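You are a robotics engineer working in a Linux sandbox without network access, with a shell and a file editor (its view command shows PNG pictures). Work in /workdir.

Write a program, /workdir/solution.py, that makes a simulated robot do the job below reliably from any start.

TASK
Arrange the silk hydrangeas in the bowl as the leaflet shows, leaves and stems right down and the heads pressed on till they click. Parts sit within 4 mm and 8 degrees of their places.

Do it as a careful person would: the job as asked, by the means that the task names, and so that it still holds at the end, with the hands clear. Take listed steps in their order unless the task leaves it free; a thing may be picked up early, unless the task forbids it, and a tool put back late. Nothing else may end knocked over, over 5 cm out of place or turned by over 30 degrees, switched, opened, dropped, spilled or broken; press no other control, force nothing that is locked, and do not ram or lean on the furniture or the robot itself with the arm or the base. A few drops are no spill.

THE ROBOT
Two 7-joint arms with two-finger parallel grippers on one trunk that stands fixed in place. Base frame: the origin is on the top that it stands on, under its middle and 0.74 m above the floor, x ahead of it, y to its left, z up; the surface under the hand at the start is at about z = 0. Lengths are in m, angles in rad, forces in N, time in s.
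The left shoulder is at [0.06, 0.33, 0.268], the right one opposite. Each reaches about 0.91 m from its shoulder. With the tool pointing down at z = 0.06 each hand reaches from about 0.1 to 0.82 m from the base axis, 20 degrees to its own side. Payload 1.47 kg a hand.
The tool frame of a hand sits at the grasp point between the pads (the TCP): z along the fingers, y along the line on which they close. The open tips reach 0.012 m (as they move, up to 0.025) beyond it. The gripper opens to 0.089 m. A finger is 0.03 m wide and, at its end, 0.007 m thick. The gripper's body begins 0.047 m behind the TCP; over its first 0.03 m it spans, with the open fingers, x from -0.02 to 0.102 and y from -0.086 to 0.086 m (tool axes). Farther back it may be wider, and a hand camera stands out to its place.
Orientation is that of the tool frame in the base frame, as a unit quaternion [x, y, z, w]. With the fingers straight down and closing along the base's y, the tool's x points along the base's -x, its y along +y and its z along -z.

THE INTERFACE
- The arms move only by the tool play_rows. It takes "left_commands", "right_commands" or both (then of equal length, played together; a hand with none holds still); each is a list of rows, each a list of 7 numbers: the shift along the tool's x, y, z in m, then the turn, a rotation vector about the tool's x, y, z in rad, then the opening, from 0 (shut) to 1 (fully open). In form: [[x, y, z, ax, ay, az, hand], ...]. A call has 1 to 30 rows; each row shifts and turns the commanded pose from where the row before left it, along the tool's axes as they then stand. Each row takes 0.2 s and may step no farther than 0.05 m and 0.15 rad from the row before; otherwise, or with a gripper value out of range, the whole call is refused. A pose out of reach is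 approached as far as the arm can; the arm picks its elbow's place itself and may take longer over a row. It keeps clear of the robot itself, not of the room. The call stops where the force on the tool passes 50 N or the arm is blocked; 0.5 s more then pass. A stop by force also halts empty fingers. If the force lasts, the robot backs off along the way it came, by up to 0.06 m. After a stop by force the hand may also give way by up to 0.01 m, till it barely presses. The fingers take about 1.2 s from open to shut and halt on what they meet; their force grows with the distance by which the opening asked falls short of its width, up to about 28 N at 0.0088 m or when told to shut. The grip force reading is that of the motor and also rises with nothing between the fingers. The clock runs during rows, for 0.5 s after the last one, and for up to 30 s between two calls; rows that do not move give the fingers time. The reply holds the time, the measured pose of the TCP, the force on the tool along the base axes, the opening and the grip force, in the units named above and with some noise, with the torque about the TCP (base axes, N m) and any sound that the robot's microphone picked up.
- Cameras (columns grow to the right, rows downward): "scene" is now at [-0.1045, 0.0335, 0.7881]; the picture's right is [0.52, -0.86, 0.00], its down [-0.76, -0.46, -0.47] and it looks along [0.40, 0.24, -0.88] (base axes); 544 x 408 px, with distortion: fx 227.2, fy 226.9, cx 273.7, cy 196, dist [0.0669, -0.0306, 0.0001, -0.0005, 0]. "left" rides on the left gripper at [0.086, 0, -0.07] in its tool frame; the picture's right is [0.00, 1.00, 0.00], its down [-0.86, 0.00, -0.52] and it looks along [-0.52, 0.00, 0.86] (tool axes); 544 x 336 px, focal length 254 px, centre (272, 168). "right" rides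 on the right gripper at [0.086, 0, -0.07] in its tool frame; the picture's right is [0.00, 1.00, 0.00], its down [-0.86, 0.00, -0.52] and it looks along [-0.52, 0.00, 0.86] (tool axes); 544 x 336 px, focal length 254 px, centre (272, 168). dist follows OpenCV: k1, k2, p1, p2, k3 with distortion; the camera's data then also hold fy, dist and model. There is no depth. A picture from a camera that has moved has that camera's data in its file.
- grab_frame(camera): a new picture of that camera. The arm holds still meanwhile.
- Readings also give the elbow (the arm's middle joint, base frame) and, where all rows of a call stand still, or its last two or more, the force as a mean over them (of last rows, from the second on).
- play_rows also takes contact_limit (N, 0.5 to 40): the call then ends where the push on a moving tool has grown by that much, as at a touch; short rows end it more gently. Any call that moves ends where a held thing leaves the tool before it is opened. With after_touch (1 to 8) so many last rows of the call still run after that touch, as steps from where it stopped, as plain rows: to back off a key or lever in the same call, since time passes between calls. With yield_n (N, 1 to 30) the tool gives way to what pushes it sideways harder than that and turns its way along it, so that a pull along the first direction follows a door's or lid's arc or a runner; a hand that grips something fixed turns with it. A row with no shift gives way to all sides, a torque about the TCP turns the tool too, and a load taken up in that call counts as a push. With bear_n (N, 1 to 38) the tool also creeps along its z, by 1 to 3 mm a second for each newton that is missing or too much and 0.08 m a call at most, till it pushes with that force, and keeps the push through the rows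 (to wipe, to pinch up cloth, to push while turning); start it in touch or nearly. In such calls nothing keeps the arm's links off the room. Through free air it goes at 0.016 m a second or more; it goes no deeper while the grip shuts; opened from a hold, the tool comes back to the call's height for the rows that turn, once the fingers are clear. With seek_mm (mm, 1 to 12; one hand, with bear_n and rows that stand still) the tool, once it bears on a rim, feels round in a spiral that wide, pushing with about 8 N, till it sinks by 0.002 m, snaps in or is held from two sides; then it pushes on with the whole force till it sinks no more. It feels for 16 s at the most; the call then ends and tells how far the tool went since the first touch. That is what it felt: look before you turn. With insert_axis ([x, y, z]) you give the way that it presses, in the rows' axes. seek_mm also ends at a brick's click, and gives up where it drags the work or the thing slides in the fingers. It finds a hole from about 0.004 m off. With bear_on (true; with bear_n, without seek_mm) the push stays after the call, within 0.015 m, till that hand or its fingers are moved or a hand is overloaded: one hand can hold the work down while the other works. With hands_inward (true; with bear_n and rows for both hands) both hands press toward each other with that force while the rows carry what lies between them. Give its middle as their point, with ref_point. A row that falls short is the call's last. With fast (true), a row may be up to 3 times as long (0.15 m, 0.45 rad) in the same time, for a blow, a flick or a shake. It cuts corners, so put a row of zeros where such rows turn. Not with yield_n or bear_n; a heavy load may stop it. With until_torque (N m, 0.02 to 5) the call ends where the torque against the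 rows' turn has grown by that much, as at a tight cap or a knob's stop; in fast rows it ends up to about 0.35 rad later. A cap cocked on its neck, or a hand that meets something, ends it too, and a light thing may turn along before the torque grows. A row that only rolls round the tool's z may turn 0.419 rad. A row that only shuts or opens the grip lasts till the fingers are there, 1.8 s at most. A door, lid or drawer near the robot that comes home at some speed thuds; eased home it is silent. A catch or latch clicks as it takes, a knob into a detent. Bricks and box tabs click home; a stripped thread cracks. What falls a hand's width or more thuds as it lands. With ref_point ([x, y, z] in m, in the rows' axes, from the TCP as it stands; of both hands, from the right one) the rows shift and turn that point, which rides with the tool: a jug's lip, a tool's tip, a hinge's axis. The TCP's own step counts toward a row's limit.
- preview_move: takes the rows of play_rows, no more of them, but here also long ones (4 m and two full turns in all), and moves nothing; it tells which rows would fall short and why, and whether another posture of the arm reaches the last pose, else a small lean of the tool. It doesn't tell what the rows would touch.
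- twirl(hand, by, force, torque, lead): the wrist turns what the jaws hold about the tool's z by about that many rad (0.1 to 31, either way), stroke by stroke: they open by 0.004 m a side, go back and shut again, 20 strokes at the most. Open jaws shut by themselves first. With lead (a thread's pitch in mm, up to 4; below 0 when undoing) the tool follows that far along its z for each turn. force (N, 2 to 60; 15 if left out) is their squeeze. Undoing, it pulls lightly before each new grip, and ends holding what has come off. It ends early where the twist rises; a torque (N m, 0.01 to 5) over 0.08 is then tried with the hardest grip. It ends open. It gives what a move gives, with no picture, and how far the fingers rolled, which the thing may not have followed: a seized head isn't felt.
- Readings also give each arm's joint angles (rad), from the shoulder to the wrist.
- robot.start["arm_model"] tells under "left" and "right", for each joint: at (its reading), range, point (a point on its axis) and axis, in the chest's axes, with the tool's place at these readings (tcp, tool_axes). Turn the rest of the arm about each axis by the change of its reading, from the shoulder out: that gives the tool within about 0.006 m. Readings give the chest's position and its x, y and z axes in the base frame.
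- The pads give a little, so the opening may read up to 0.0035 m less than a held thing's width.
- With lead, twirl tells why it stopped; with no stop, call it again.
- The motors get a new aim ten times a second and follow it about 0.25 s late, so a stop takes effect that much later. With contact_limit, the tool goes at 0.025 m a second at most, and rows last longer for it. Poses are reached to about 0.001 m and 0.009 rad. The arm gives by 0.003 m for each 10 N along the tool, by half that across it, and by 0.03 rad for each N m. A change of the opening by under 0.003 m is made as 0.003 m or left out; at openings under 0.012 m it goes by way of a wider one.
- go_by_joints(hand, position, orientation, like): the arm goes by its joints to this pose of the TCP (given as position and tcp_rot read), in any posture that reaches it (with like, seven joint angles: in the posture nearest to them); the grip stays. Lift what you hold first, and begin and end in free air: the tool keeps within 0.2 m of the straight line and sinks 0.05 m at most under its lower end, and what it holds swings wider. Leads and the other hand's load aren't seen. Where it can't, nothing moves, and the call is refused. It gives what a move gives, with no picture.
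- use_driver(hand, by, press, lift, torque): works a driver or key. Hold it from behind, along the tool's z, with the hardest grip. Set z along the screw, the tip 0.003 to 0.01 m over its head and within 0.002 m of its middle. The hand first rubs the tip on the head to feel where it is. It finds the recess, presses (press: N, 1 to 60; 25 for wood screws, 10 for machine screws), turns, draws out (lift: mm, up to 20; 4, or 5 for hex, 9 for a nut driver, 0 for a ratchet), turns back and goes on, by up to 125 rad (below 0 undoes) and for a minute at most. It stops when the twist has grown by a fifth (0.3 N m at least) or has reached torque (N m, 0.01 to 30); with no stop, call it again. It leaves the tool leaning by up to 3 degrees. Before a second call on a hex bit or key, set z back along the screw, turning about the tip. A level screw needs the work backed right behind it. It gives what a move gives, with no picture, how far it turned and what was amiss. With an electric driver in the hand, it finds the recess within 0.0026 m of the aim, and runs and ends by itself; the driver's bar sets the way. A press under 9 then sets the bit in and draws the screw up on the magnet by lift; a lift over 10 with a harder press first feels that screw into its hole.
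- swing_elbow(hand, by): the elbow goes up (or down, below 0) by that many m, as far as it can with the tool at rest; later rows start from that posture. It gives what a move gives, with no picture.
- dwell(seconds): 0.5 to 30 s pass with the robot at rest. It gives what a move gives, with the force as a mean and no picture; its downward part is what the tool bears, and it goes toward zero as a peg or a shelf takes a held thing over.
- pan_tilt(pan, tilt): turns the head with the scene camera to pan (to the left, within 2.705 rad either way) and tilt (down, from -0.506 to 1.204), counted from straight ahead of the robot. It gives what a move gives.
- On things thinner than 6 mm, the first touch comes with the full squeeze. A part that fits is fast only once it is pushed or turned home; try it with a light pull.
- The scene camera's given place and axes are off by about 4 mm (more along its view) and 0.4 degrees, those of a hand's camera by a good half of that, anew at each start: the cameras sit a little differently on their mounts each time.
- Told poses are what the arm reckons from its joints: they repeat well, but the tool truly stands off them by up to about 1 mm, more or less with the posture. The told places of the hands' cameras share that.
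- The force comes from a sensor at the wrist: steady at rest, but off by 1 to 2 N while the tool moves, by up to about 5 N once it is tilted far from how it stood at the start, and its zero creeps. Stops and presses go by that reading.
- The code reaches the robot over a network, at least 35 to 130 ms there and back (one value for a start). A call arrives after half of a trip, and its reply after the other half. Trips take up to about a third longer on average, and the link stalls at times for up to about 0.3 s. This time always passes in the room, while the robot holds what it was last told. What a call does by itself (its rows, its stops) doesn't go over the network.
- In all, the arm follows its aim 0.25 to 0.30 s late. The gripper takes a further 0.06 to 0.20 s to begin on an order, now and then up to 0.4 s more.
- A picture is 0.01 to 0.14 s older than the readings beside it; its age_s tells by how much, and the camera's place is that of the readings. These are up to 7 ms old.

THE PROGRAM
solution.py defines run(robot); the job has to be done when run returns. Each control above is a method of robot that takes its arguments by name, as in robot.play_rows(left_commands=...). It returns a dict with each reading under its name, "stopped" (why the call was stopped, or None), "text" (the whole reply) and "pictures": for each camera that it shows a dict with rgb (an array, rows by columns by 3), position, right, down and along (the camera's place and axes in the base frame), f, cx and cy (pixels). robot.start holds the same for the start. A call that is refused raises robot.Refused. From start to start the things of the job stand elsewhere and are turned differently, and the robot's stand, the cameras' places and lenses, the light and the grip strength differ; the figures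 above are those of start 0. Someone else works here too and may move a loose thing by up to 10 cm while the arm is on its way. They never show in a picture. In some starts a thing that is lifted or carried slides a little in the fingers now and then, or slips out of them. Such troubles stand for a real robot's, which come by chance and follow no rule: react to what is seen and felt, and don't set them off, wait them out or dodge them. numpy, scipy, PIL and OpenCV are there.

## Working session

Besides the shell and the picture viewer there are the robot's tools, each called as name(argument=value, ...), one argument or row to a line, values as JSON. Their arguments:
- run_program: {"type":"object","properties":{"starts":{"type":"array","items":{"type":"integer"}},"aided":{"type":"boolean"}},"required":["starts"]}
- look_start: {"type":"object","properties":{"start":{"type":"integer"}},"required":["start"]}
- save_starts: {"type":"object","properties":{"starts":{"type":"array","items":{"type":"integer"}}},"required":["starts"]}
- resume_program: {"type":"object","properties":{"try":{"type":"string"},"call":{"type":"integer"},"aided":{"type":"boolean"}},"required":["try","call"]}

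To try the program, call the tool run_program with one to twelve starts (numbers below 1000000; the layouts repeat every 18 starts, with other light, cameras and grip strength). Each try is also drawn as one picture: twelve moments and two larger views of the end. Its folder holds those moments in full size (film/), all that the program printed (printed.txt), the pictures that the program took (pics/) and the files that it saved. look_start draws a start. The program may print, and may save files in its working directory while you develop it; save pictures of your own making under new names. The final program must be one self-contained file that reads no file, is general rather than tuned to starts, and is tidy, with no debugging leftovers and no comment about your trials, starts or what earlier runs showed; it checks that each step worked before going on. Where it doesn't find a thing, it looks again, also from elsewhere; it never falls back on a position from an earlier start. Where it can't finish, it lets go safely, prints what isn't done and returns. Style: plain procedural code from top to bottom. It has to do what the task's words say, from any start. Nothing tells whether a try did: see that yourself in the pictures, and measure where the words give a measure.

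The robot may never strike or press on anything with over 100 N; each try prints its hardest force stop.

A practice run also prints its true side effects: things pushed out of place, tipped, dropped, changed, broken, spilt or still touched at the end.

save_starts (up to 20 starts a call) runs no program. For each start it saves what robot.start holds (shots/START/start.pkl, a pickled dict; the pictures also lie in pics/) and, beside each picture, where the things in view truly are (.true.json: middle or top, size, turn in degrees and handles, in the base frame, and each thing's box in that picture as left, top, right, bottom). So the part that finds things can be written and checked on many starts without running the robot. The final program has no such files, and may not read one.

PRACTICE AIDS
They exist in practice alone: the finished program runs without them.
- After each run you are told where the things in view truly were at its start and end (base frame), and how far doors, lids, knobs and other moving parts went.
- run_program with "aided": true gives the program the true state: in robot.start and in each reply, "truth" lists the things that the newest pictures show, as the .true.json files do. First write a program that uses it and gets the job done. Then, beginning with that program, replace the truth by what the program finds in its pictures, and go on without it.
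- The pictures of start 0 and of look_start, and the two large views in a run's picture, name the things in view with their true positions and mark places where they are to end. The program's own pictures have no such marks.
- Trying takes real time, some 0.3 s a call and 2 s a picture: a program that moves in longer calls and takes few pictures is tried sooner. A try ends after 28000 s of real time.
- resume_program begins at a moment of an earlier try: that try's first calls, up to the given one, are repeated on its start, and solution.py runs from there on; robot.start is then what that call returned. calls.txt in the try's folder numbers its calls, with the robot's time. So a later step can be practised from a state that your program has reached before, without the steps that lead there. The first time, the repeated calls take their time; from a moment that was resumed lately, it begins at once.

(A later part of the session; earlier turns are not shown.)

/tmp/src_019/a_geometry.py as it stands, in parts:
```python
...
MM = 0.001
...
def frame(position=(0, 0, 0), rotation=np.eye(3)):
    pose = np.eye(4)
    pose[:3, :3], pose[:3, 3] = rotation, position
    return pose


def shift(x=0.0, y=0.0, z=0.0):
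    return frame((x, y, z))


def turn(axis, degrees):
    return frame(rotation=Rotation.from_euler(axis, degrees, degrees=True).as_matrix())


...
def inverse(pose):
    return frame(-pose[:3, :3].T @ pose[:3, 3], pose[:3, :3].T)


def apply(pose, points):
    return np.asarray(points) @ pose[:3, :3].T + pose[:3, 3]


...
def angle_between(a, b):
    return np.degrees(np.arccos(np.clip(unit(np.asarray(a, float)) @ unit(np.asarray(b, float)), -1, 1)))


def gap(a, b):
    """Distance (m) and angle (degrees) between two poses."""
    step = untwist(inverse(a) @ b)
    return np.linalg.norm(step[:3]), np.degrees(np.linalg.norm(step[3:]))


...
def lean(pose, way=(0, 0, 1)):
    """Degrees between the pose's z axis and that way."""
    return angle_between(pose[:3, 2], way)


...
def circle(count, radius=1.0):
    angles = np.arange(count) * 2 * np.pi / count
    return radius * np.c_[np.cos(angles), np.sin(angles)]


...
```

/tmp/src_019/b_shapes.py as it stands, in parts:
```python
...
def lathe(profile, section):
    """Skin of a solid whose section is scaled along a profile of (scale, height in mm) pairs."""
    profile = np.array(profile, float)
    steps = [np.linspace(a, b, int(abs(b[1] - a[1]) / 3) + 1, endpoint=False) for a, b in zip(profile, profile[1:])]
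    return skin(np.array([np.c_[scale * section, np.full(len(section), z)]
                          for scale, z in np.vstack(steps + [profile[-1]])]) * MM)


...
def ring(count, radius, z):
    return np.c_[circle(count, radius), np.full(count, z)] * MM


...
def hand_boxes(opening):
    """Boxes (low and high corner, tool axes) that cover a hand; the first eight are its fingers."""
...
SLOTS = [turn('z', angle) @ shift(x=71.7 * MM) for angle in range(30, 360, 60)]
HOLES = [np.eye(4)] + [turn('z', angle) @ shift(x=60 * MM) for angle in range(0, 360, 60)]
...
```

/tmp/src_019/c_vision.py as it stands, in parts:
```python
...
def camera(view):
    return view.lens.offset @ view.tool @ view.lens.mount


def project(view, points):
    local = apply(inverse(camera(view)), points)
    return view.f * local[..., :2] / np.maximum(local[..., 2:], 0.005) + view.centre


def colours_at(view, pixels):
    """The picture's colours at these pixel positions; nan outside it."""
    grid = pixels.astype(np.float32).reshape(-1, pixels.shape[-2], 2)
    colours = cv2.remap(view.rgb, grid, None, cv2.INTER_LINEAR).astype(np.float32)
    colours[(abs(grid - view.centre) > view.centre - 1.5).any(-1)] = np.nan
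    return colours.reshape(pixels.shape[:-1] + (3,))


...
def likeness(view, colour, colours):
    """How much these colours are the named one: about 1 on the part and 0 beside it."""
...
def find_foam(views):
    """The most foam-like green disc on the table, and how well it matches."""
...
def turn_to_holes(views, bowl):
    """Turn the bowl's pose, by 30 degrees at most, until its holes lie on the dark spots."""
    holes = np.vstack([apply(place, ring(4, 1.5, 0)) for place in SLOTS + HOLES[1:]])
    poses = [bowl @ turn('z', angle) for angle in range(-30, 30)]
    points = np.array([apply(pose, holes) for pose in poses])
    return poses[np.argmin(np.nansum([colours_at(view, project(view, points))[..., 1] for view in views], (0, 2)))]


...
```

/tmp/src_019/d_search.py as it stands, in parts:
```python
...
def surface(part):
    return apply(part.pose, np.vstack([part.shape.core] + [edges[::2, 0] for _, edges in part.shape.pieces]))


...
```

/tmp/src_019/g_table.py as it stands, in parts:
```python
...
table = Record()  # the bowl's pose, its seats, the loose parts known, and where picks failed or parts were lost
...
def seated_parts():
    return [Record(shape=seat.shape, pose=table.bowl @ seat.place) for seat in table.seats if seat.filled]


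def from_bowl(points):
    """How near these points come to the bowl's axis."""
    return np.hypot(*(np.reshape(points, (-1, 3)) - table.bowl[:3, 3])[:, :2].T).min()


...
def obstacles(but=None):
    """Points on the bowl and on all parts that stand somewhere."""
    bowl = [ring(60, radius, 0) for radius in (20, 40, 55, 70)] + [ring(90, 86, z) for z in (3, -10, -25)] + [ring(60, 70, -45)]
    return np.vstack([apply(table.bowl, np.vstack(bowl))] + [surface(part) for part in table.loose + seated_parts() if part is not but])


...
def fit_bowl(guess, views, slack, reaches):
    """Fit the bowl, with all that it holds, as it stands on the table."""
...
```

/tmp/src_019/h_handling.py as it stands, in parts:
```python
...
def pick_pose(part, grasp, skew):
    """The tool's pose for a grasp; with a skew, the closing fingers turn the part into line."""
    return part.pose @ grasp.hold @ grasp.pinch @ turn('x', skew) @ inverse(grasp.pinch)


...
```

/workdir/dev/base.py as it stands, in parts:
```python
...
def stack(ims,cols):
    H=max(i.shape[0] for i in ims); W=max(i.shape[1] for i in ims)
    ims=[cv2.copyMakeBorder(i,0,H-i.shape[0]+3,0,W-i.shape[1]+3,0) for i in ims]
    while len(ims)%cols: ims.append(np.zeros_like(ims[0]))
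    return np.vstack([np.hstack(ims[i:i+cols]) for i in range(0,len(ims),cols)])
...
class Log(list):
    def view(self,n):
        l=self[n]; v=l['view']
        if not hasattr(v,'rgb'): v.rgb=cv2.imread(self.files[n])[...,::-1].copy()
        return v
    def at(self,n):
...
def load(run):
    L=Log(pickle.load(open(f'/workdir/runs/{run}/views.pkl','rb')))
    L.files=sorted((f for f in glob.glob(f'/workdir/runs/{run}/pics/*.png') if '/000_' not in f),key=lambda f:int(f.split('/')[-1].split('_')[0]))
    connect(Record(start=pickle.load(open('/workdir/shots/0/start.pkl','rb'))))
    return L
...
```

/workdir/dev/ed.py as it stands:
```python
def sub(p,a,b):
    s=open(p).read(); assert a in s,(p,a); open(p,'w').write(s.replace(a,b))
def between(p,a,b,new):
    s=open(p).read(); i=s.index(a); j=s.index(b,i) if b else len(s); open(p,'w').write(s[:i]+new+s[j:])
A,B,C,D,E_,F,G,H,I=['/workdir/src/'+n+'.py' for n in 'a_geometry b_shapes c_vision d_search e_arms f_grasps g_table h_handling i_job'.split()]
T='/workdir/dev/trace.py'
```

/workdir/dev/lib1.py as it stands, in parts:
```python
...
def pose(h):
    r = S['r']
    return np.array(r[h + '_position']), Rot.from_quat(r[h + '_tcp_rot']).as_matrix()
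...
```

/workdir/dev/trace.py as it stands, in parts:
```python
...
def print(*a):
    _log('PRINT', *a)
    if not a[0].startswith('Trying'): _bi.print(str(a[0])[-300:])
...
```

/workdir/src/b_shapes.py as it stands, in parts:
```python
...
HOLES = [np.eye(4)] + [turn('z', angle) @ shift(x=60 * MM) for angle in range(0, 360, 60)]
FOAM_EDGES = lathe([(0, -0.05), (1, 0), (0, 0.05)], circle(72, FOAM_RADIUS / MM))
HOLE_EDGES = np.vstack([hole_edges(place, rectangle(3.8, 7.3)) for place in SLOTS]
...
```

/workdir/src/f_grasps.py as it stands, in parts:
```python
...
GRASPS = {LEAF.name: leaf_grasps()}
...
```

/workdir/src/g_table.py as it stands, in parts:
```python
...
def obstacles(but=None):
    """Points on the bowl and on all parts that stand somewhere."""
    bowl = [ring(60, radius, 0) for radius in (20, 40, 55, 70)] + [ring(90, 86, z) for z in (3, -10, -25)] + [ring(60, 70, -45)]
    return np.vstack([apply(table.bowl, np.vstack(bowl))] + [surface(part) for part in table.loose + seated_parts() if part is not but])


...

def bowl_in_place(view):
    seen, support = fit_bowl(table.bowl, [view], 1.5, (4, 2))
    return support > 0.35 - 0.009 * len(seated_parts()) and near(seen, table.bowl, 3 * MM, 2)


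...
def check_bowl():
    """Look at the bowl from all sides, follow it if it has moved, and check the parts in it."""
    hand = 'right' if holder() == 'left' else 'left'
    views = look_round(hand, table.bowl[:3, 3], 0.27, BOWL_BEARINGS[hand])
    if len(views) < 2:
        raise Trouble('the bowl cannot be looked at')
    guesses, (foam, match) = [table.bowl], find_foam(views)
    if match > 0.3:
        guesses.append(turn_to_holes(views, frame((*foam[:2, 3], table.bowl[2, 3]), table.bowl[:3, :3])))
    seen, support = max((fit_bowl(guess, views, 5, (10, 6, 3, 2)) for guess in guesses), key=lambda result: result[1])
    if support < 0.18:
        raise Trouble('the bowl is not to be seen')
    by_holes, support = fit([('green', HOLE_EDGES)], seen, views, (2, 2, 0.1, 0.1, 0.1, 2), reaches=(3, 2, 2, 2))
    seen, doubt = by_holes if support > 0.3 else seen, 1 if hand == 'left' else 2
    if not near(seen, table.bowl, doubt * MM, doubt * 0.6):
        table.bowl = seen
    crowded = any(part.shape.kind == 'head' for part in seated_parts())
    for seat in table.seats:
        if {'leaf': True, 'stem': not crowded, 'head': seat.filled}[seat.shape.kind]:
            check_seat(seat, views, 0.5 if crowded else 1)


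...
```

```bash
cd /workdir; p(){ awk -v a=$2 -v b=$3 '$1>=a && $1<=b' runs/019_start$1/out.txt | grep -v 'found \(blue\|white\|pink\)' | cut -c1-${4:-190}; echo; }; p 108 110 164; p 113 129 150; p 112 246 264; p 112 423 441
```

```text
 110.4    found leaf 0.62 [236.5 192.4  20.8] 177 ERR [ 0.2  1.1 -1.3] tilt 177.4/178
 110.4 PICK leaf ('left', 33, 0, [237.0, 192.0, 21.0], 'tilt 35')
 118.8    refit pick_up v25 1 0.87 [-0.5  0.1 -0.8  0.2 -0.5  0.7] ERR [ 0.5  1.4 -0.5] tilt 176.9/178
 118.8    refit pick_up v25 5 0.68 [-0.1  0.1 -0.5 -0.2 -0.   0.1] ERR [ 0.3  1.2 -0.8] tilt 177.4/178
 123.9   play pick_up left False {'contact_limit': 5} [  0.5  -0.2 -15.5   0.2   0.    0.2] [-1.5 -1.  -0.4] []
 127.4 PRINT Trying again: the leaf was not gripped.
 135.6 foam 0.7355633974075317 [300. 292.  68.]
 135.6 CHECK_BOWL v29 [296.8 290.5  73.1] -0.01 []
 135.6 survey [236.5 192.4  20.8] view 29 cpu 14
 144.3    found leaf 0.72 [236.8 192.1  21.6] 179 ERR [-0.1  0.9 -0.4] tilt 179.0/179
 144.3 PICK leaf ('left', 27, 0, [237.0, 192.0, 22.0], 'tilt 35')
 154.8    refit pick_up v33 1 0.90 [ 0.3  0.4  0.   0.1  0.5 -0.2] ERR [-0.3  1.3 -0.4] tilt 179.5/179
 154.8    refit pick_up v33 5 0.77 [ 0.1  0.1 -0.1 -0.1  0.1 -0. ] ERR [-0.1  0.9 -0.2] tilt 179.1/179
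 160.1   play pick_up left False {'contact_limit': 5} [ -0.8   0.7 -14.3  -0.3  -0.4   0. ] [-1.7 -3.4 -1.2] []
 163.6 PRINT Trying again: the leaf was not gripped.

 129.8    found leaf 0.80 [269.3 161.6  20.6] 179 ERR [ 0.4  0.5 -1.4] tilt 178.9/179
 129.8 PICK leaf ('left', 27, 0, [269.0, 162.0, 21.0], 'tilt 35')
 141.1    refit pick_up v29 1 0.88 [ 0.5  0.9 -0.1 -0.1  0.6 -0.8] ERR [-0.4  0.9 -1.3] tilt 179.5/179
 141.1    refit pick_up v29 5 0.82 [ 0.2  0.2 -0.2 -0.1 -0.1  0. ] ERR [ 0.2  0.5 -1.2] tilt 178.8/179
 146.3   play pick_up left False {'contact_limit': 5} [ -0.7   0.2 -19.1  -0.1  -0.3   0. ] [ 0.5 -0.3 -0.3] []
 149.8 PRINT Trying again: the leaf was not gripped.
 149.8 survey [269.3 161.6  20.6] view 30 cpu 13

 246.8    seat leaf True v50 0.88 [-0.1 -0.7  1.  -0.4  2.3  0.1] ERR [-1.   0.2  1.1] tilt 0.0/3
 246.8 PICK leaf ('left', 1, -10, [285.0, 58.0, 35.0], 'tilt 19')
 256.8    refit pick_up v51 1 0.91 [-0.1 -0.4  0.6 -1.   0.6 -0.2] ERR [ 0.7  0.4 -0.3] tilt 33.3/33
 256.8    refit pick_up v51 5 0.86 [ 0.  -0.2  0.1 -0.3  0.  -0.1] ERR [ 0.6  0.3 -1. ] tilt 32.4/33
 260.4   play pick_up left False {'contact_limit': 5} [ 0.6 -0.3 -4.6 -0.1  0.4  0.2] [0.  0.4 1.2] []
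 263.9 PRINT Trying again: the leaf was not gripped.
 263.9 survey [285.2  58.2  35. ] view 52 cpu 15

 423.5    found leaf 0.85 [285.3  58.2  35.4] 33 ERR [ 0.7  0.3 -0.7] tilt 32.7/33
 423.5 PICK leaf ('left', 44, 0, [285.0, 58.0, 35.0], 'tilt 39')
 432.9    refit pick_up v79 1 0.75 [ 0.3 -0.5 -0.5 -0.5  0.3 -0.3] ERR [ 0.6  1.1 -0.9] tilt 33.3/33
 432.9    refit pick_up v79 5 0.83 [-0.  -0.  -0.   0.  -0.   0.1] ERR [ 0.7  0.3 -0.8] tilt 32.7/33
 436.5   play pick_up left False {'contact_limit': 5} [ 0.7 -0.7 -7.1 -0.1 -0.3 -0.1] [0.3 1.  1.5] []
 440.1 PRINT Trying again: the leaf was not gripped.
 440.1 survey [285.3  58.2  35.4] view 80 cpu 33
```

```bash
cd /workdir; p(){ awk -v a=$2 -v b=$3 '$1>=a && $1<=b' runs/019_start$1/out.txt | grep -v 'found \(blue\|white\|pink\)' | cut -c1-${4:-190}; echo; }; p 125 505 745; cat dev/u18.py
```

```text
 505.1 DROP short stem 3 0.7 [261.7 267.  262.2]
 507.5 PRINT Trying again: the short stem slipped out of the left hand.
 516.9 foam 0.5893104672431946 [152. 540.  64.]
 516.9 CHECK_BOWL v106 [297.1 288.3  73.2] 0.13 []
 516.9 survey [266.4 327.1 262.4] view 106 cpu 26
 526.2    found short stem 0.54 [291.  333.2  79.1] 91 ERR [ 0.3 -2.2  0.3] tilt 91.4/88
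 526.2 PICK short stem ('right', 53, 0, [291.0, 333.0, 79.0], 'tilt 1')
 534.2    refit pick_up v110 1 0.41 [-0.4 -0.2 -0.7  0.4  0.1  0. ] ERR [ 0.2 -3.  -0.1] tilt 91.3/88
 534.2    refit pick_up v110 5 0.55 [ 0.1 -0.1  0.1  0.2  0.2 -0.1] ERR [ 0.2 -2.1  0.3] tilt 91.2/88
 540.3   play pick_up right False {'contact_limit': 5} [-0.5 -0.3 -2.2  0.1  0.1 -0.1] [-0.4 -0.8  1. ] []
 542.3    close right True 6.7 27.9 [-0.6 -0.6  0.2]
 542.3    way_out [-40.   69.3   4. ]
 544.3   play pick_up right False {'contact_limit': 6} [ 72.3 -29.3   5.4   0.   -0.3   0. ] [-0.5  1.5  0.1] []
 555.3    hold inspect v113 3 0.27 [  6.1  -0.2  -3.9  -0.2 -76.4   0.1] no truth
 559.6    hold inspect v115 4 0.22 [  5.8  -0.2  -4.6  -0.4 -75.6  -0.1] no truth
 559.6 SET_DOWN right
 571.5   play set_down right False {'contact_limit': 4} [  0.2  -0.1 -30.2  -0.1  -0.1  -0.2] [-0.6  0.2  0.9] []
 574.0 PRINT Trying again: the short stem in the right hand could not be made out.
 584.9 foam 0.584193229675293 [144. 564.  44.]
 584.9 CHECK_BOWL v119 [297.3 290.1  73.1] -0.04 []
 584.9 survey [290.9 333.3  79.1] view 119 cpu 32
 594.3    found short stem 0.54 [292.4 322.5  78.7] 92 ERR [0.2 3.9 0. ] tilt 91.9/88
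 594.3 PICK short stem ('left', 78, 0, [292.0, 322.0, 79.0], 'tilt 2')
 602.5    refit pick_up v123 1 0.42 [ 0.9 -0.  -2.6  0.2 -0.9 -0. ] ERR [-0.2  6.4  1.1] tilt 92.7/88
 602.5    refit pick_up v123 5 0.53 [-0.  -0.  -0.4  0.1  0.   0. ] ERR [0.1 4.3 0. ] tilt 91.8/88
 609.5    close left False 12.0 28.0 [ 0.  -0.2  0. ]
 612.7 PRINT Trying again: the short stem was not gripped.
 621.2 foam 0.5826995968818665 [148. 544.  60.]
 621.2 CHECK_BOWL v127 [297.3 290.1  73.1] -0.04 [([0.296, 0.29, 0.046], -90.0)]
 621.2 survey [292.4 322.5  78.7] view 127 cpu 36
 631.1    found short stem 0.57 [290.  336.9  79.4] 90 ERR [ 0.4 -0.5  0.3] tilt 89.6/88
 631.1 PICK short stem ('right', 56, 0, [290.0, 337.0, 79.0], 'tilt 25')
 637.9    refit pick_up v131 1 0.53 [ 0.1  0.8 -0.5 -0.6  1.3  0. ] ERR [ 1.1 -0.9  0.2] tilt 88.3/88
 637.9    refit pick_up v131 5 0.55 [ 0.   0.  -0.   0.4 -0.1  0.2] ERR [ 0.5 -0.5  0.3] tilt 89.7/88
 644.9    close right True 6.7 27.9 [-0.5 -0.4  0.5]
 644.9    way_out [-25.  -43.3   4. ]
 648.8   play pick_up right False {'contact_limit': 6} [-2.9 -4.6  1.6  0.2 -0.3  0.3] [-0.3 -2.4  0.5] []
 663.0    hold inspect v134 3 0.58 [-1.   0.1 -1.2 -0.2  0.4 -0. ] ERR [1.6 0.8 0.2] tilt 114.4/113
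 663.0 HANDOVER right
 672.3    hold hand_over v136 2 0.38 [-0.9 -0.  -0.4  0.6  1.8 -0. ] ERR [-0.5 -1.2 -1.3] tilt 55.5/56
 676.8    close left True 11.2 28.4 [ 0.2 -0.1  0.2]
 688.0   REFUSED go_by_joints it found no way there; nothing moved
 688.0   swing right False [-112.5   -0.5    2.1   -3.     0.2 -180. ] []
 696.3 foam 0.6459918022155762 [160. 500.  84.]
 696.3 PRINT Trying again: the bowl is not to be seen.
 697.9   play make_way right False {} [ 92.4 106.   -1.1   0.    0.1  -0.1] [-0.4 -0.8  0.5] ['right hand out of reach, approached as far as the arm can: row 2 (row 2: the arm would meet the
 703.6   REFUSED go_by_joints it found no way there; nothing moved
 703.6   swing right False [  23.9  -82.6 -116.1  -38.1   38.1  -84.1] []
 708.8    hold inspect v141 3 0.76 [-0.6  0.3  0.7  0.5  0.6  0. ] ERR [0.2 0.5 0. ] tilt 0.8/0
 708.8   put_in [-30.0, 52.0, -28.0] yaw 180
 708.8    BOWL? v141 0.04 [-0.6  0.4  0.   0.   0.  -0.1]
 719.5 foam 0.6498167514801025 [160. 500.  84.]
 719.5 PRINT Trying again: the bowl is not to be seen.
 721.3   play make_way right False {} [76.2 88.4 -1.8 -0.1  0.1 -0.1] [-0.7 -0.6  0.4] ['right hand out of reach, approached as far as the arm can: row 3 (row 3: the arm would meet the other
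 732.0    hold inspect v146 3 0.75 [ 0.   0.1 -1.   0.5 -0.1  0. ] ERR [ 0.1 -0.1 -0.4] tilt 0.5/1
 732.0   put_in [-30.0, 52.0, -28.0] yaw 180
 734.1   play travel left False {} [ 3.2 -0.2 -8.4  0.3  0.8  0. ] [-0.5 -1.2 14.7] []
 734.9   play travel left False {} [-2.8 -0.5  8.5 -0.5 -0.8  0. ] [-0.1 -0.2  0.1] []
 734.9 PRINT Trying again: the left hand met something on its way.
 742.0    hold inspect v149 3 0.75 [ 0.8  2.6  0.5  2.6 -0.8  0. ] ERR [ 0.2  0.2 -0.6] tilt 2.7/2
 742.0   put_in [-30.0, 52.0, -28.0] yaw 180
 743.9   play travel left False {} [ 2.7  0.9 -7.6  0.5  0.7  0.2] [-0.2 -1.2 12.7] []
 744.7   play travel left False {} [-2.4 -1.1  7.5 -0.1 -0.6 -0.2] [-0.2 -0.2 -0.2] []
 744.7 PRINT Trying again: the left hand met something on its way.

# run:n,n,n@x,y,z[,half]  crops round a point
exec(open('/workdir/dev/base.py').read())
ims=[]
for a in sys.argv[1:]:
    run,r=a.split(':'); ns,p=r.split('@'); L=load(run); p=[float(x) for x in p.split(',')]; half=int(p[3]) if len(p)>3 else 80
    for n in map(int,ns.split(',')):
        v=L.at(n); ims.append(draw(v,[],np.array(p[:3])*MM,half=half,scale=160/half,label=run[4:]+' '+str(n)))
cv2.imwrite('/workdir/dev/v.png',stack(ims,4))
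```

```bash
cd /workdir; grep -l "no longer where" runs/01[5-9]*/out.txt; cat dev/base.py; cat > dev/u30.py <<'E'
exec(open('/workdir/dev/base.py').read())
for run,n,gi,short in (('019_start108',25,33,15.5),('019_start108',33,27,14.3),('019_start113',29,27,19.1)):
    L=load(run); v=L.at(n); part=[p for p in table.loose if lean(p.pose)>170 and from_bowl(p.pose[:3,3])<0.2][0]
    g=GRASPS['leaf'][gi]; pose=pick_pose(part,g,0)@shift(z=-short*MM); pts=obstacles(but=part)
    boxes,local=hand_boxes(g.opening),apply(inverse(pose),pts)[:,None]
    out=np.maximum(boxes[:,0]-local,local-boxes[:,1]); d=np.linalg.norm(np.maximum(out,0),axis=-1)+np.minimum(out.max(-1),0)
    print(run,gi,'axis',pose[:3,2].round(2),'x',pose[:3,0].round(2),'tcp',(pose[:3,3]*1000).round(), 'peg',(part.pose[:3,3]*1000).round())
    for b in np.argsort(d.min(0))[:4]:
        i=d[:,b].argmin(); print('  box',b,'%.1f'%(d[i,b]*1000),'local',(local[i,0]*1000).round(),'bowl',((pts[i]-table.bowl[:3,3])*1000).round())
E
python3 dev/u30.py; python3 dev/u18.py 019_start108:25,26,29@250,205,50,110 019_start113:29@270,180,50,110 019_start111:$(grep -A8 'DROP pink' runs/019_start111/out.txt | grep survey | head -1 | sed 's/.*view \([0-9]*\).*/\1/')@298,300,150,110 019_start112:51@285,58,35,90; grep -A12 'DROP short stem 5' runs/019_start124/out.txt | cut -c1-150
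```

```text
runs/018_start93/out.txt
import pickle, sys, time, glob
for f in sorted(glob.glob('/workdir/src/[a-z]_*.py')): exec(compile(open(f).read(), f, 'exec'))
np.set_printoptions(precision=1, suppress=True, linewidth=170)
def stack(ims,cols):
    H=max(i.shape[0] for i in ims); W=max(i.shape[1] for i in ims)
    ims=[cv2.copyMakeBorder(i,0,H-i.shape[0]+3,0,W-i.shape[1]+3,0) for i in ims]
    while len(ims)%cols: ims.append(np.zeros_like(ims[0]))
    return np.vstack([np.hstack(ims[i:i+cols]) for i in range(0,len(ims),cols)])
def draw(view, items, at=None, half=70, scale=3, reach=2, label=''):
    """items: (pieces, pose)"""
    if at is None: M=np.array([[-scale,0,scale*543],[0,-scale,scale*335]],float); size=(int(544*scale),int(336*scale))
    else:
        c=project(view,np.array(at)); M=np.array([[-scale,0,scale*(c[0]+half)],[0,-scale,scale*(c[1]+half)]],float); size=(int(2*half*scale),)*2
    im=cv2.warpAffine(view.rgb[...,::-1].copy(),M,size,flags=cv2.INTER_CUBIC)
    for pieces,pose in items:
      for colour,edges in pieces:
        pts,out,pix,found=find_edges(view,colour,edges,pose,reach)
        for a,b,f in zip(project(view,apply(pose,pts)),pix,found):
            a=M@np.r_[a,1]; b=M@np.r_[b,1]
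            cv2.circle(im,tuple(np.round(a).astype(int)),1 if scale>1.6 else 0,(0,255,255) if f and np.hypot(*(a-b))<1.2*scale else (0,0,255),-1)
    cv2.putText(im,label,(2,14),0,0.5,(255,255,0))
    return im
def old(run):
    L=pickle.load(open(f'/workdir/runs/{run}/log.pkl','rb'))
    connect(Record(start=pickle.load(open('/workdir/shots/0/start.pkl','rb'))))
    L=[l for l in L if l['cam']!='scene']
    for l in L: rig.reply=l['read']; l['view']=view_of(l['pic'],l['cam'])
    V=[l['view'] for l in L if l['tag']=='bowl']
    bowl,m=find_foam(V[:2])
    for v in (V[0],V[-1]): balance_colours(v,bowl)
    bowl=turn_to_holes(V,bowl)
    bowl,s=calibrate(V,bowl)
    return L,bowl,(m,s)
SHAPES={s.name:s for s in (LEAF,LONG_STEM,SHORT_STEM,WHITE_HEAD,BLUE_HEAD,PINK_HEAD)}
class Log(list):
    def view(self,n):
        l=self[n]; v=l['view']
        if not hasattr(v,'rgb'): v.rgb=cv2.imread(self.files[n])[...,::-1].copy()
        return v
    def at(self,n):
        l=self[n]; rig.reply=l['reply']; table.bowl=l['bowl']
        for m in self: rig.lens[m['hand']]=m['view'].lens
        rig.load={'left':None,'right':None}
        if l['load']:
            h,name,hold,g=l['load']; rig.load[h]=Record(shape=SHAPES[name],hold=hold,grasp=g)
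        table.loose=[Record(shape=SHAPES[a],pose=p) for a,p in l['loose']]
        table.seats=sum(leaflet_stages(),[]); table.lost_at=[]
        for s in table.seats: s.filled=any(a==s.shape.name and np.allclose(pl,s.place) for a,pl,p in l['seated'])
        pass; table.failed_picks=[]
        return self.view(n)
def load(run):
    L=Log(pickle.load(open(f'/workdir/runs/{run}/views.pkl','rb')))
    L.files=sorted((f for f in glob.glob(f'/workdir/runs/{run}/pics/*.png') if '/000_' not in f),key=lambda f:int(f.split('/')[-1].split('_')[0]))
    connect(Record(start=pickle.load(open('/workdir/shots/0/start.pkl','rb'))))
    return L
CEN={'leaf': (0.0447, 0, 0.0219), 'long stem': (0, 0, 0.0525), 'short stem': (0, 0, 0.0345)}
def truth_of(l,shape,pose):
    c=apply(pose,CEN.get(shape.name,(0,0,0.025)))
    T=[t for t in l['truth'] if 'centre' in t and t['name']!='leaflet' and all(w in t['name'] for w in shape.name.split())]
    if not T: return None,None
    t=min(T,key=lambda t:np.linalg.norm(t['centre']-c)); return (c-t['centre'])*1000,t
def dd(a,b):
    s=untwist(inverse(a)@b); return np.r_[s[:3]*1000,np.degrees(s[3:])]
019_start108 33 axis [ 0.   0.6 -0.8] x [ 0.1 -0.8 -0.6] tcp [275. 175.  78.] peg [275. 194.  59.]
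  box 4 4.0 local [-13. -20.  29.] bowl [ -3. -86. -10.]
  box 5 7.5 local [-20. -27.  18.] bowl [  3. -86.   3.]
  box 0 9.5 local [-20.   9.  32.] bowl [-32. -80. -10.]
  box 10 15.8 local [ 62.  -3. -51.] bowl [ -16. -194.   12.]
019_start108 27 axis [-0.   0.6 -0.8] x [-0.1  0.8  0.6] tcp [277. 175.  77.] peg [276. 194.  58.]
  box 0 3.3 local [15. 18. 28.] bowl [ -3. -86. -10.]
  box 1 9.5 local [22. 24. 17.] bowl [  3. -86.   3.]
  box 4 10.1 local [ 22. -11.  32.] bowl [-32. -80. -10.]
  box 5 16.8 local [27. -5. 20.] bowl [-27. -82.   3.]
019_start113 27 axis [-0.3  0.5 -0.8] x [-0.5  0.6  0.6] tcp [313. 170.  80.] peg [299. 187.  57.]
  box 1 3.6 local [16. 26. 17.] bowl [ 21. -83.   3.]
  box 0 3.9 local [19. 21. 18.] bowl [ 15. -85.   3.]
  box 9 15.5 local [-71.  22. -94.] bowl [ 103. -190.   44.]
  box 7 18.4 local [-25. -69. -23.] bowl [ -16. -188.   11.]
 600.2 DROP short stem 5 1.0 [267.5 235.9 264.5]
 603.4 PRINT Trying again: the short stem slipped out of the left hand.
 612.6 foam 0.5795052647590637 [156. 528.  72.]
 612.6    seat short stem True v126 0.50 [ 0.2 -0.1 -0.2 -0.5 -1.1 -0.2] ERR [0.5 0.1 0.4] tilt 0.0/0
 612.6 CHECK_BOWL v127 [297.4 288.1  74.4] 0.11 []
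 612.6 survey [267.6 235.8 264.4] view 127 cpu 27
 622.4 survey [357.4 -31.9  74.4] view 131 cpu 29
 637.0 survey [337.4 588.1  74.4] view 135 cpu 33
 650.4    found pink head 0.88 [322.7 583.3  49.1] 0 ERR [0.7 0.3 0.1] tilt 0.0/0
 650.4    found blue head 0.88 [402.4 583.8  48.7] 0 ERR [ 0.4  0.8 -0.3] tilt 0.0/0
 650.4    found blue head 0.82 [243.2 583.5  48.7] 0 ERR [ 1.2  0.5 -0.3] tilt 0.0/0
 650.4    found blue head 0.79 [243.1 504.2  48.8] 0 ERR [ 1.1  1.2 -0.2] tilt 0.0/0
 650.4    found white head 0.88 [322.7 503.9  49.2] 0 ERR [0.7 0.9 0.2] tilt 0.0/0
```

View /workdir/dev/v.png

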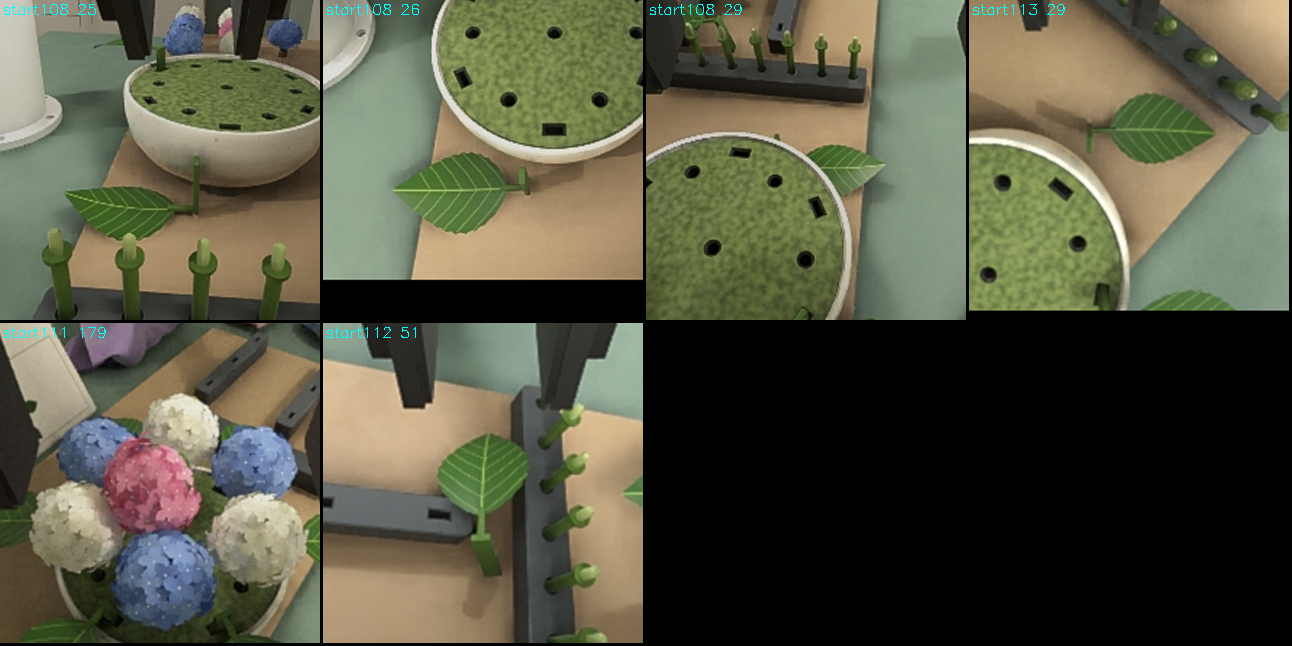

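```bash
cd /workdir; for f in runs/01[2-7]_*/out.txt; do grep -H -B4 -A2 "slipped out" $f | cut -c1-170 | sed 's/runs.//;s/.out.txt//'; done | head -50; for f in runs/01[89]_*/out.txt; do echo -n "$(grep -c DROP $f)/$(grep -c 'slipped out' $f) "; done; echo;  grep -B6 "no longer where" runs/018_start93/out.txt | cut -c1-160 | head -20
```

```text
013_start10- 458.4    sink 7 high 1.0 False [ 0.9 -0.4] [0.1 0.  3.3] True
013_start10- 459.8    sink 22 high 0.7 False [ 1.5 -0.7] [-0.5  0.4  4.7] True
013_start10- 461.6    sink 32 high -1.2 False [ 2.7 -1.2] [-1.5  1.6  4.2] True
013_start10- 467.7    sink 32 high 0.8 False [ 3.8 -1.3] [-1.4  2.4  4.3] True
013_start10: 473.4 PRINT Trying again: the white head slipped out of the left hand.
013_start10- 473.4 survey [239.8 284.4 177.6] view 119 cpu 24
013_start10- 487.5   REFUSED go_by_joints it found no way there; nothing moved
--
013_start10- 532.9   put_in [-60.0, 0.0, 30.0] yaw -179
013_start10- 537.7    sink 7 high 4.3 False [ 0.4 -0. ] [0.1 1.7 0.5] True
013_start10- 539.3    sink 22 high 1.2 False [ 1.7 -1.1] [1.  1.2 3.7] True
013_start10- 541.1    sink 32 high 0.3 False [ 4.1 -2.5] [0.9 2.6 3.9] True
013_start10: 548.3 PRINT Trying again: the white head slipped out of the left hand.
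013_start10- 561.6 foam 0.6499471664428711 [160. 524.  76.]
013_start10- 561.6 CHECK_BOWL v134 [296.3 289.2  72.6] -0.07 []
--
013_start10- 884.6   put_in [30.0, -52.0, 30.0] yaw 178
013_start10- 890.6    sink 7 high 1.4 False [ 0.3 -0.3] [-0.1 -0.1  1.6] True
013_start10- 892.8    sink 22 high -0.8 False [ 6.7 -1.6] [0.3 0.5 3.6] False
013_start10- 895.1    sink 32 high -6.1 False [ 7.4 -1.6] [-0.5  0.9  0.4] False
013_start10: 900.7 PRINT Trying again: the white head slipped out of the left hand.
013_start10- 915.0 foam 0.6691387295722961 [176. 516.  88.]
013_start10- 915.0 PRINT Trying again: the bowl is not to be seen.
013_start13- 135.6 PICK leaf ('left', 0, 0, [265.0, -32.0, 50.0], 'tilt 4')
013_start13- 143.8    refit pick_up v36 1 0.75 [ 0.3  0.3  0.5  0.3 -0.1 -0.3] ERR [ 0.2 -0.2 -1.7] tilt 3.8/4
013_start13- 143.8    refit pick_up v36 5 0.79 [ 0.1  0.1  0.2  0.   0.1 -0.2] ERR [ 0.4  0.  -2. ] tilt 3.9/4
013_start13- 148.6    close left True 11.2 23.4 [0.  0.5 0. ]
013_start13: 152.1 PRINT Trying again: the leaf slipped out of the left hand.
013_start13- 152.1 survey [324.3 139.5 264.5] view 37 cpu 12
013_start13- 153.9   play make_way left False {} [ 1.   2.9 -0.  -0.2 -0.2  0.5] [-0.2  0.7 -0.2] []
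016_start16- 265.7 PICK leaf ('left', 0, 0, [265.0, 32.0, 49.0], 'tilt 4')
016_start16- 270.2    refit pick_up v61 1 0.72 [ 0.5  0.   0.9 -0.2 -0.4  0.2] ERR [-0.5  0.1 -2.1] tilt 3.5/4
016_start16- 270.2    refit pick_up v61 5 0.78 [ 0.1  0.   0.1  0.1 -0.1  0. ] ERR [ 0.   0.1 -3. ] tilt 3.8/4
016_start16- 275.1    close left True 10.7 27.6 [0.2 0.3 0.3]
016_start16: 276.8 PRINT Trying again: the leaf slipped out of the left hand.
016_start16- 276.8 survey [304.7  32.4 192.8] view 62 cpu 14
016_start16- 292.5    found leaf 0.90 [256.5  32.6  43.7] 27 ERR [ 0.7 -0.3 -2. ] tilt 27.3/26
016_start8- 566.2    refit pick_up v107 1 0.62 [-0.4 -0.3  0.5 -1.6  0.   0.5] ERR [ 0.5  0.3 -1.5] tilt 49.3/48
016_start8- 566.2    refit pick_up v107 5 0.67 [-0.1 -0.2  0.1 -0.2 -0.1 -0.1] ERR [ 0.3  0.4 -2.1] tilt 47.8/48
016_start8- 569.8   play pick_up right False {'contact_limit': 5} [ 1.1  0.3 -9.2 -0.2  0.2  0.1] [-0.8 -0.6  1. ] []
016_start8- 572.0    close right True 4.0 25.1 [-0.7 -0.1  0.2]
016_start8: 578.7 PRINT Trying again: the leaf slipped out of the right hand.
016_start8- 578.7 survey [355.4 -98.3 277.8] view 108 cpu 21
016_start8- 591.6    found leaf 0.84 [353.3 -83.8  31.1] 50 ERR [ 0.   0.5 -1.7] tilt 50.3/51
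017_start62- 101.5 PICK leaf ('left', 0, 0, [377.0, -32.0, 51.0], 'tilt 4')
017_start62- 107.0    refit pick_up v24 1 0.69 [ 0.8  0.2 -0.1 -0.5 -0.4  0.1] ERR [-0.4 -0.2 -1.5] tilt 3.1/4
017_start62- 107.0    refit pick_up v24 5 0.74 [ 0.1  0.   0.1 -0.  -0.2 -0.1] ERR [ 0.4 -0.1 -1.3] tilt 3.4/4
017_start62- 111.6    close left True 10.8 28.1 [ 0.1 -0.7  0.4]
017_start62: 115.5 PRINT Trying again: the leaf slipped out of the left hand.
017_start62- 115.5 survey [434.9  61.8 268.2] view 25 cpu 11
1/1 2/2 1/1 1/1 2/2 3/3 2/2 2/2 4/4 4/4 1/1 1/1 1/1 4/4 4/4 4/4 1/1 1/1 4/4 4/4 4/4 4/4 3/3 2/3 
 373.4    sink 5 high 16.7 False [-0.2  0.4] [-0.3  0.1 -0.5] True
 391.2    ease high 1.8 [-2.2  1.8] tilt 2.7 [ 3.8 -1.8  8.5] ['the left tool went since the first touch: [-0.0018, 0.0015, -0.0042]']
 391.2    release [ 3.8 -1.8  8.5]
 394.3    seat leaf True v77 0.76 [ 3.2  1.6  3.3 -1.6 -5.8  1.1] ERR [ 1.2 -3.8 -8. ] tilt 0.0/5
 394.3 PICK leaf ('left', 3, 20, [396.0, 346.0, 61.0], 'tilt 43')
 403.1    refit pick_up v78 1 0.13 [ 0.6 -0.9  0.8 -0.4 -0.   0.4] ERR [ -9.7 -10.5  -0.8] tilt 55.7/55
 403.1 PRINT Trying again: the leaf is no longer where it was.
```

```bash
cd /workdir; cat > dev/u31.py <<'E'
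exec(open('/workdir/dev/base.py').read())
L=load('019_start108'); ims=[]
prof=[(88,4),(88,-5),(86,-15),(82,-25),(76,-35),(66,-45),(52,-55),(40,-59)]
for n in (25,1):
    v=L.at(25); v=L.view(n)
    c=project(v,table.bowl[:3,3]-(0,0,0.02)); s=2.6; half=125
    M=np.array([[-s,0,s*(c[0]+half)],[0,-s,s*(c[1]+half)]],float)
    im=cv2.warpAffine(v.rgb[...,::-1].copy(),M,(int(2*half*s),)*2,flags=cv2.INTER_CUBIC)
    ed=lathe(prof[::-1],circle(60)); eye=apply(inverse(table.bowl),camera(v)[:3,3])
    f=np.einsum('nkj,nj->nk',ed[:,1:],ed[:,0]-eye); pts=np.vstack([ed[f[:,0]*f[:,1]<0,0],ring(60,88,4)])
    for p in project(v,apply(table.bowl,pts)): cv2.circle(im,tuple(np.round(M@np.r_[p,1]).astype(int)),1,(0,0,255),-1)
    ims.append(im)
cv2.imwrite('/workdir/dev/v.png',stack(ims,2))
E
python3 dev/u31.py
```

```text
(no output)
```

View /workdir/dev/v.png

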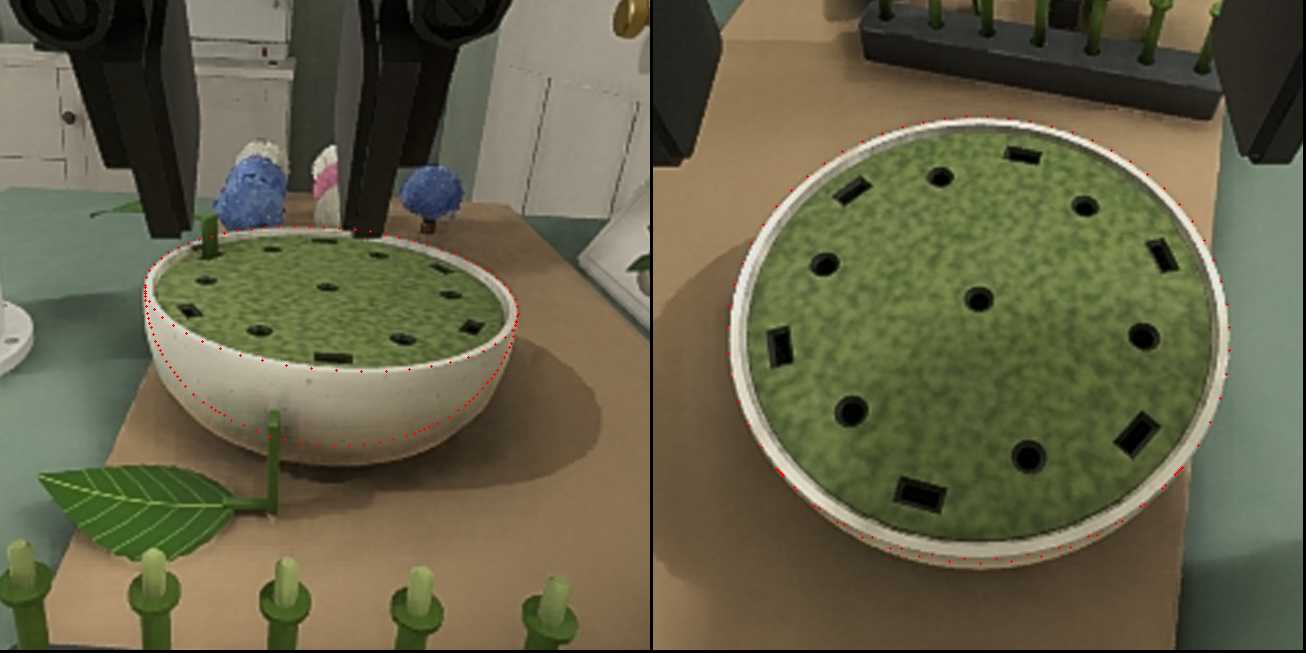

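```bash
cd /workdir; python3 - <<'E'
exec(open('/workdir/dev/ed.py').read())
sub(G,"""    bowl = [ring(60, radius, 0) for radius in (20, 40, 55, 70)] + [ring(90, 86, z) for z in (3, -10, -25)] + [ring(60, 70, -45)]
    return np.vstack([apply(table.bowl, np.vstack(bowl))] + [surface(part) for part in table.loose + seated_parts() if part is not but])
""","""    return np.vstack([apply(table.bowl, BOWL_POINTS)] + [surface(part) for part in table.loose + seated_parts() if part is not but])
""")
sub(B,"FOAM_EDGES =","""BOWL_POINTS = np.vstack([ring(60, radius, 0) for radius in (20, 40, 55, 70)] + [ring(100, 86, 3)] + [
    ring(100, np.interp(z, (-55, -45, -35, -25, -15), (62, 76, 84, 89, 91)), z) for z in range(1, -55, -6)])
FOAM_EDGES =""")
sub(G,"""    guesses, (foam, match) = [table.bowl], find_foam(views)
    if match > 0.3:
        guesses.append(turn_to_holes(views, frame((*foam[:2, 3], table.bowl[2, 3]), table.bowl[:3, :3])))
    seen, support = max((fit_bowl(guess, views, 5, (10, 6, 3, 2)) for guess in guesses), key=lambda result: result[1])
""","""    seen, support = max((fit_bowl(guess, views, 5, (10, 6, 3, 2)) for guess in (table.bowl, likely_bowl(views))),
                        key=lambda result: result[1])
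""")
sub(G,"def bowl_in_place(view):",'''def likely_bowl(views):
    """The pose, round the last known one, at which the views best show the colours of the bowl and of what it holds."""
    probes = [('green', ring(24, 77, 0), 2), ('dark', np.array([place[:3, 3] for place in SLOTS + HOLES]), 2)]
    probes += [(seat.shape.pieces[0][0], apply(seat.place, seat.shape.core[:21:2]), 1)
               for seat in table.seats if seat.filled and seat.shape.kind != 'stem']
    offsets = np.c_[np.indices((51, 51)).reshape(2, -1).T - 25, np.zeros(51 * 51)] * 5 * MM
    poses = [table.bowl @ turn('z', angle) for angle in range(-28, 29, 4)]
    scores = np.zeros((len(poses), len(offsets)))
    for (index, pose), view, (colour, points, weight) in product(enumerate(poses), views, probes):
        colours = colours_at(view, project(view, offsets[:, None] + apply(pose, points)))
        scores[index] += weight * np.nan_to_num(likeness(view, colour, colours)).mean(1)
    index, offset = np.unravel_index(np.argmax(scores), scores.shape)
    return frame(offsets[offset]) @ poses[index]


def bowl_in_place(view):''')
E
cat > dev/u32.py <<'E'
exec(open('/workdir/dev/base.py').read())
rng=np.random.default_rng(0)
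for run in sys.argv[1:]:
    L=load(run); groups=[]
    for n,l in enumerate(L):
        if l['who']=='look_round' and n>8 and abs(np.linalg.norm(camera(l['view'])[:3,3]-l['bowl'][:3,3])-0.27)<0.035 and angle_between(camera(l['view'])[:3,2],l['bowl'][:3,3]-camera(l['view'])[:3,3])<8:
            if groups and groups[-1][-1]==n-1: groups[-1].append(n)
            else: groups.append([n])
    out=[]
    for g in groups:
        if len(g)<2: continue
        L.at(g[0]); views=[L.view(n) for n in g[:3]]; true=table.bowl
        a=rng.uniform(0,7); table.bowl=shift(.07*np.cos(a),.07*np.sin(a))@true@turn('z',rng.uniform(-20,20)); t0=time.time()
        b=likely_bowl(views); t1=time.time()-t0; seen,s=fit_bowl(b,views,5,(10,6,3,2))
        out.append('%d:%.0f/%.0f>%.0f/%.1f s%.2f'%(len(seated_parts()),gap(b,true)[0]*1000,gap(b,true)[1],gap(seen,true)[0]*1000,gap(seen,true)[1],s))
    print(run,'%.1fs'%t1,*out[:9],sep=' | ')
E
python3 dev/u32.py 019_start125 019_start111 019_start110 019_start113 019_start123 017_start58; cat dev/u22.py
```

```text
019_start125 | 0.8s | 5:3/1>1/0.2 s0.54 | 5:3/1>0/0.1 s0.52 | 6:3/1>1/0.2 s0.55 | 9:3/1>1/0.2 s0.50 | 9:2/1>2/0.2 s0.51 | 9:2/0>0/0.1 s0.51 | 9:2/1>0/0.1 s0.53 | 9:44/1>44/0.4 s0.47 | 9:47/2>44/0.6 s0.47
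019_start111 | 1.7s | 0:1/2>0/0.0 s0.69 | 0:3/1>1/0.0 s0.72 | 6:1/1>1/0.1 s0.52 | 9:1/2>1/0.2 s0.47 | 13:2/0>1/0.1 s0.42 | 19:2/1>1/0.1 s0.31 | 19:1/0>1/0.1 s0.30
019_start110 | 1.9s | 5:3/0>1/0.1 s0.51 | 5:3/2>1/0.2 s0.49 | 6:2/1>1/0.1 s0.52 | 8:2/2>1/0.1 s0.46 | 9:2/0>1/0.1 s0.45 | 13:1/1>1/0.1 s0.43 | 20:2/1>1/0.1 s0.31
019_start113 | 0.9s | 5:1/2>1/0.5 s0.52 | 5:1/2>1/0.5 s0.52 | 5:1/2>1/0.4 s0.51
019_start123 | 1.7s | 6:1/0>1/0.1 s0.50 | 8:2/2>1/0.1 s0.46 | 12:2/0>0/0.1 s0.45 | 13:2/1>1/0.1 s0.42 | 20:1/1>1/0.0 s0.31
017_start58 | 1.8s | 6:2/2>1/0.1 s0.52 | 13:2/0>1/0.0 s0.43 | 20:2/1>0/0.1 s0.31
# replay surveys: run firstview shape count
exec(open('/workdir/dev/base.py').read())
_r=refit
def refit(*a):
    r=_r(*a); S.append(r[1]); return r
for a in sys.argv[1:]:
    run,n,name,count=a.split(':'); L=load(run); n=int(n); L.at(n); ns=[k for k in range(n,n+4) if L[k]['who']=='look_round']; views=[L.view(k) for k in ns]; S=[]
    shape=SHAPES[name.replace('_',' ')]; t0=time.time()
    c=np.array([float(x) for x in [l for l in open(f'/workdir/runs/{run}/out.txt') if ' survey ' in l and f'view {n} ' in l][0].split('[')[1].split(']')[0].split()])*MM
    P=find_parts(views,shape,int(count),table.loose+seated_parts(),table.bowl,c)
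    print(a,len(views),'%.1fs'%(time.time()-t0),[('%.2f'%p.support,(apply(p.pose,shape.middle)*1000).round().tolist(),round(lean(p.pose)),truth_of(L[ns[1]],shape,p.pose)[0]) for p in P],'supports',' '.join('%.2f'%s for s in S))
```

```bash
cd /workdir; awk '$1>=878 && $1<=935' runs/019_start111/out.txt | cut -c1-150; python3 dev/u22.py 019_start111:179:pink_head:1; awk '$1>=463 && $1<=522' runs/019_start124/out.txt | grep -v head | cut -c1-150;  python3 dev/u18.py 019_start124:$(awk '$1>=463 && $1<=522' runs/019_start124/out.txt | grep survey | head -1 | sed 's/.*view \([0-9]*\).*/\1/' | awk '{print $1","$1+1","$1+2","$1+3}')@330,200,40,150
```

```text
 878.2 DROP pink head 6 1.0 [299.  288.4 242.6]
 881.7 PRINT Trying again: the pink head slipped out of the left hand.
 892.8 foam 0.5957739949226379 [152. 564.  44.]
 892.8 CHECK_BOWL v179 [297.2 288.4  73.6] 0.00 []
 892.8 survey [299.  288.4 242.5] view 179 cpu 39
 902.3 survey [337.2 588.4  73.6] view 183 cpu 40
 912.4 survey [357.2 -31.6  73.6] view 187 cpu 40
 923.6 survey [327.2 288.4  73.6] view 191 cpu 41
 933.9 survey [ 447.2 -111.6   73.6] view 195 cpu 42
019_start111:179:pink_head:1 4 0.2s [] supports 
 463.7 DROP short stem 2 0.2 [338.2 146.8 259.5]
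 466.1 PRINT Trying again: the short stem slipped out of the left hand.
 475.6 foam 0.5803606510162354 [156. 528.  72.]
 475.6 CHECK_BOWL v97 [297.4 288.1  74.4] 0.11 []
 475.6 survey [335.6 206.1 259.1] view 97 cpu 21
 485.6 PICK short stem ('left', 6, 0, [222.0, 98.0, 60.0], 'tilt 1')
 490.8    refit pick_up v101 1 0.49 [-0.3 -0.4  0.3 -0.9 -0.2 -0. ] ERR [-0.1 -0.2 -1. ] tilt 0.6/0
 490.8    refit pick_up v101 5 0.50 [ 0.  -0.2 -0.  -0.  -0.1 -0. ] ERR [ 0.2  0.2 -1.3] tilt 1.0/0
 495.6    close left True 11.6 28.4 [-0.4 -0.4 -0.1]
 504.2    hold inspect v104 3 0.74 [-1.  -1.3  0.2 -1.2  1.9  0.1] ERR [ 1.  -0.3 -0.4] tilt 2.0/1
 504.2   put_in [30.0, 52.0, -28.0] yaw 120
 509.4    hold put_in v106 2 0.67 [ 0.6 -0.5 -0.1 -0.7  0.3  0.1] ERR [ 1.6 -1.7 -0.2] tilt 0.6/2
 513.4    sink 5 high -0.9 False [ 0.5 -0.5] [0.3 0.5 0. ] True
 517.0    ease high -1.3 [ 2.4 -0.1] tilt 0.8 [ 0.3 -0.7  8. ] []
 517.0    release [ 0.3 -0.7  8. ]
 520.1    seat short stem True v108 0.42 [-0.3  0.1 -0.5  1.3  0.7 -0.1] ERR [-0.7  0.1  0.4] tilt 0.0/2
 520.1 PICK short stem ('left', 6, 0, [252.0, 98.0, 61.0], 'tilt 2')
```

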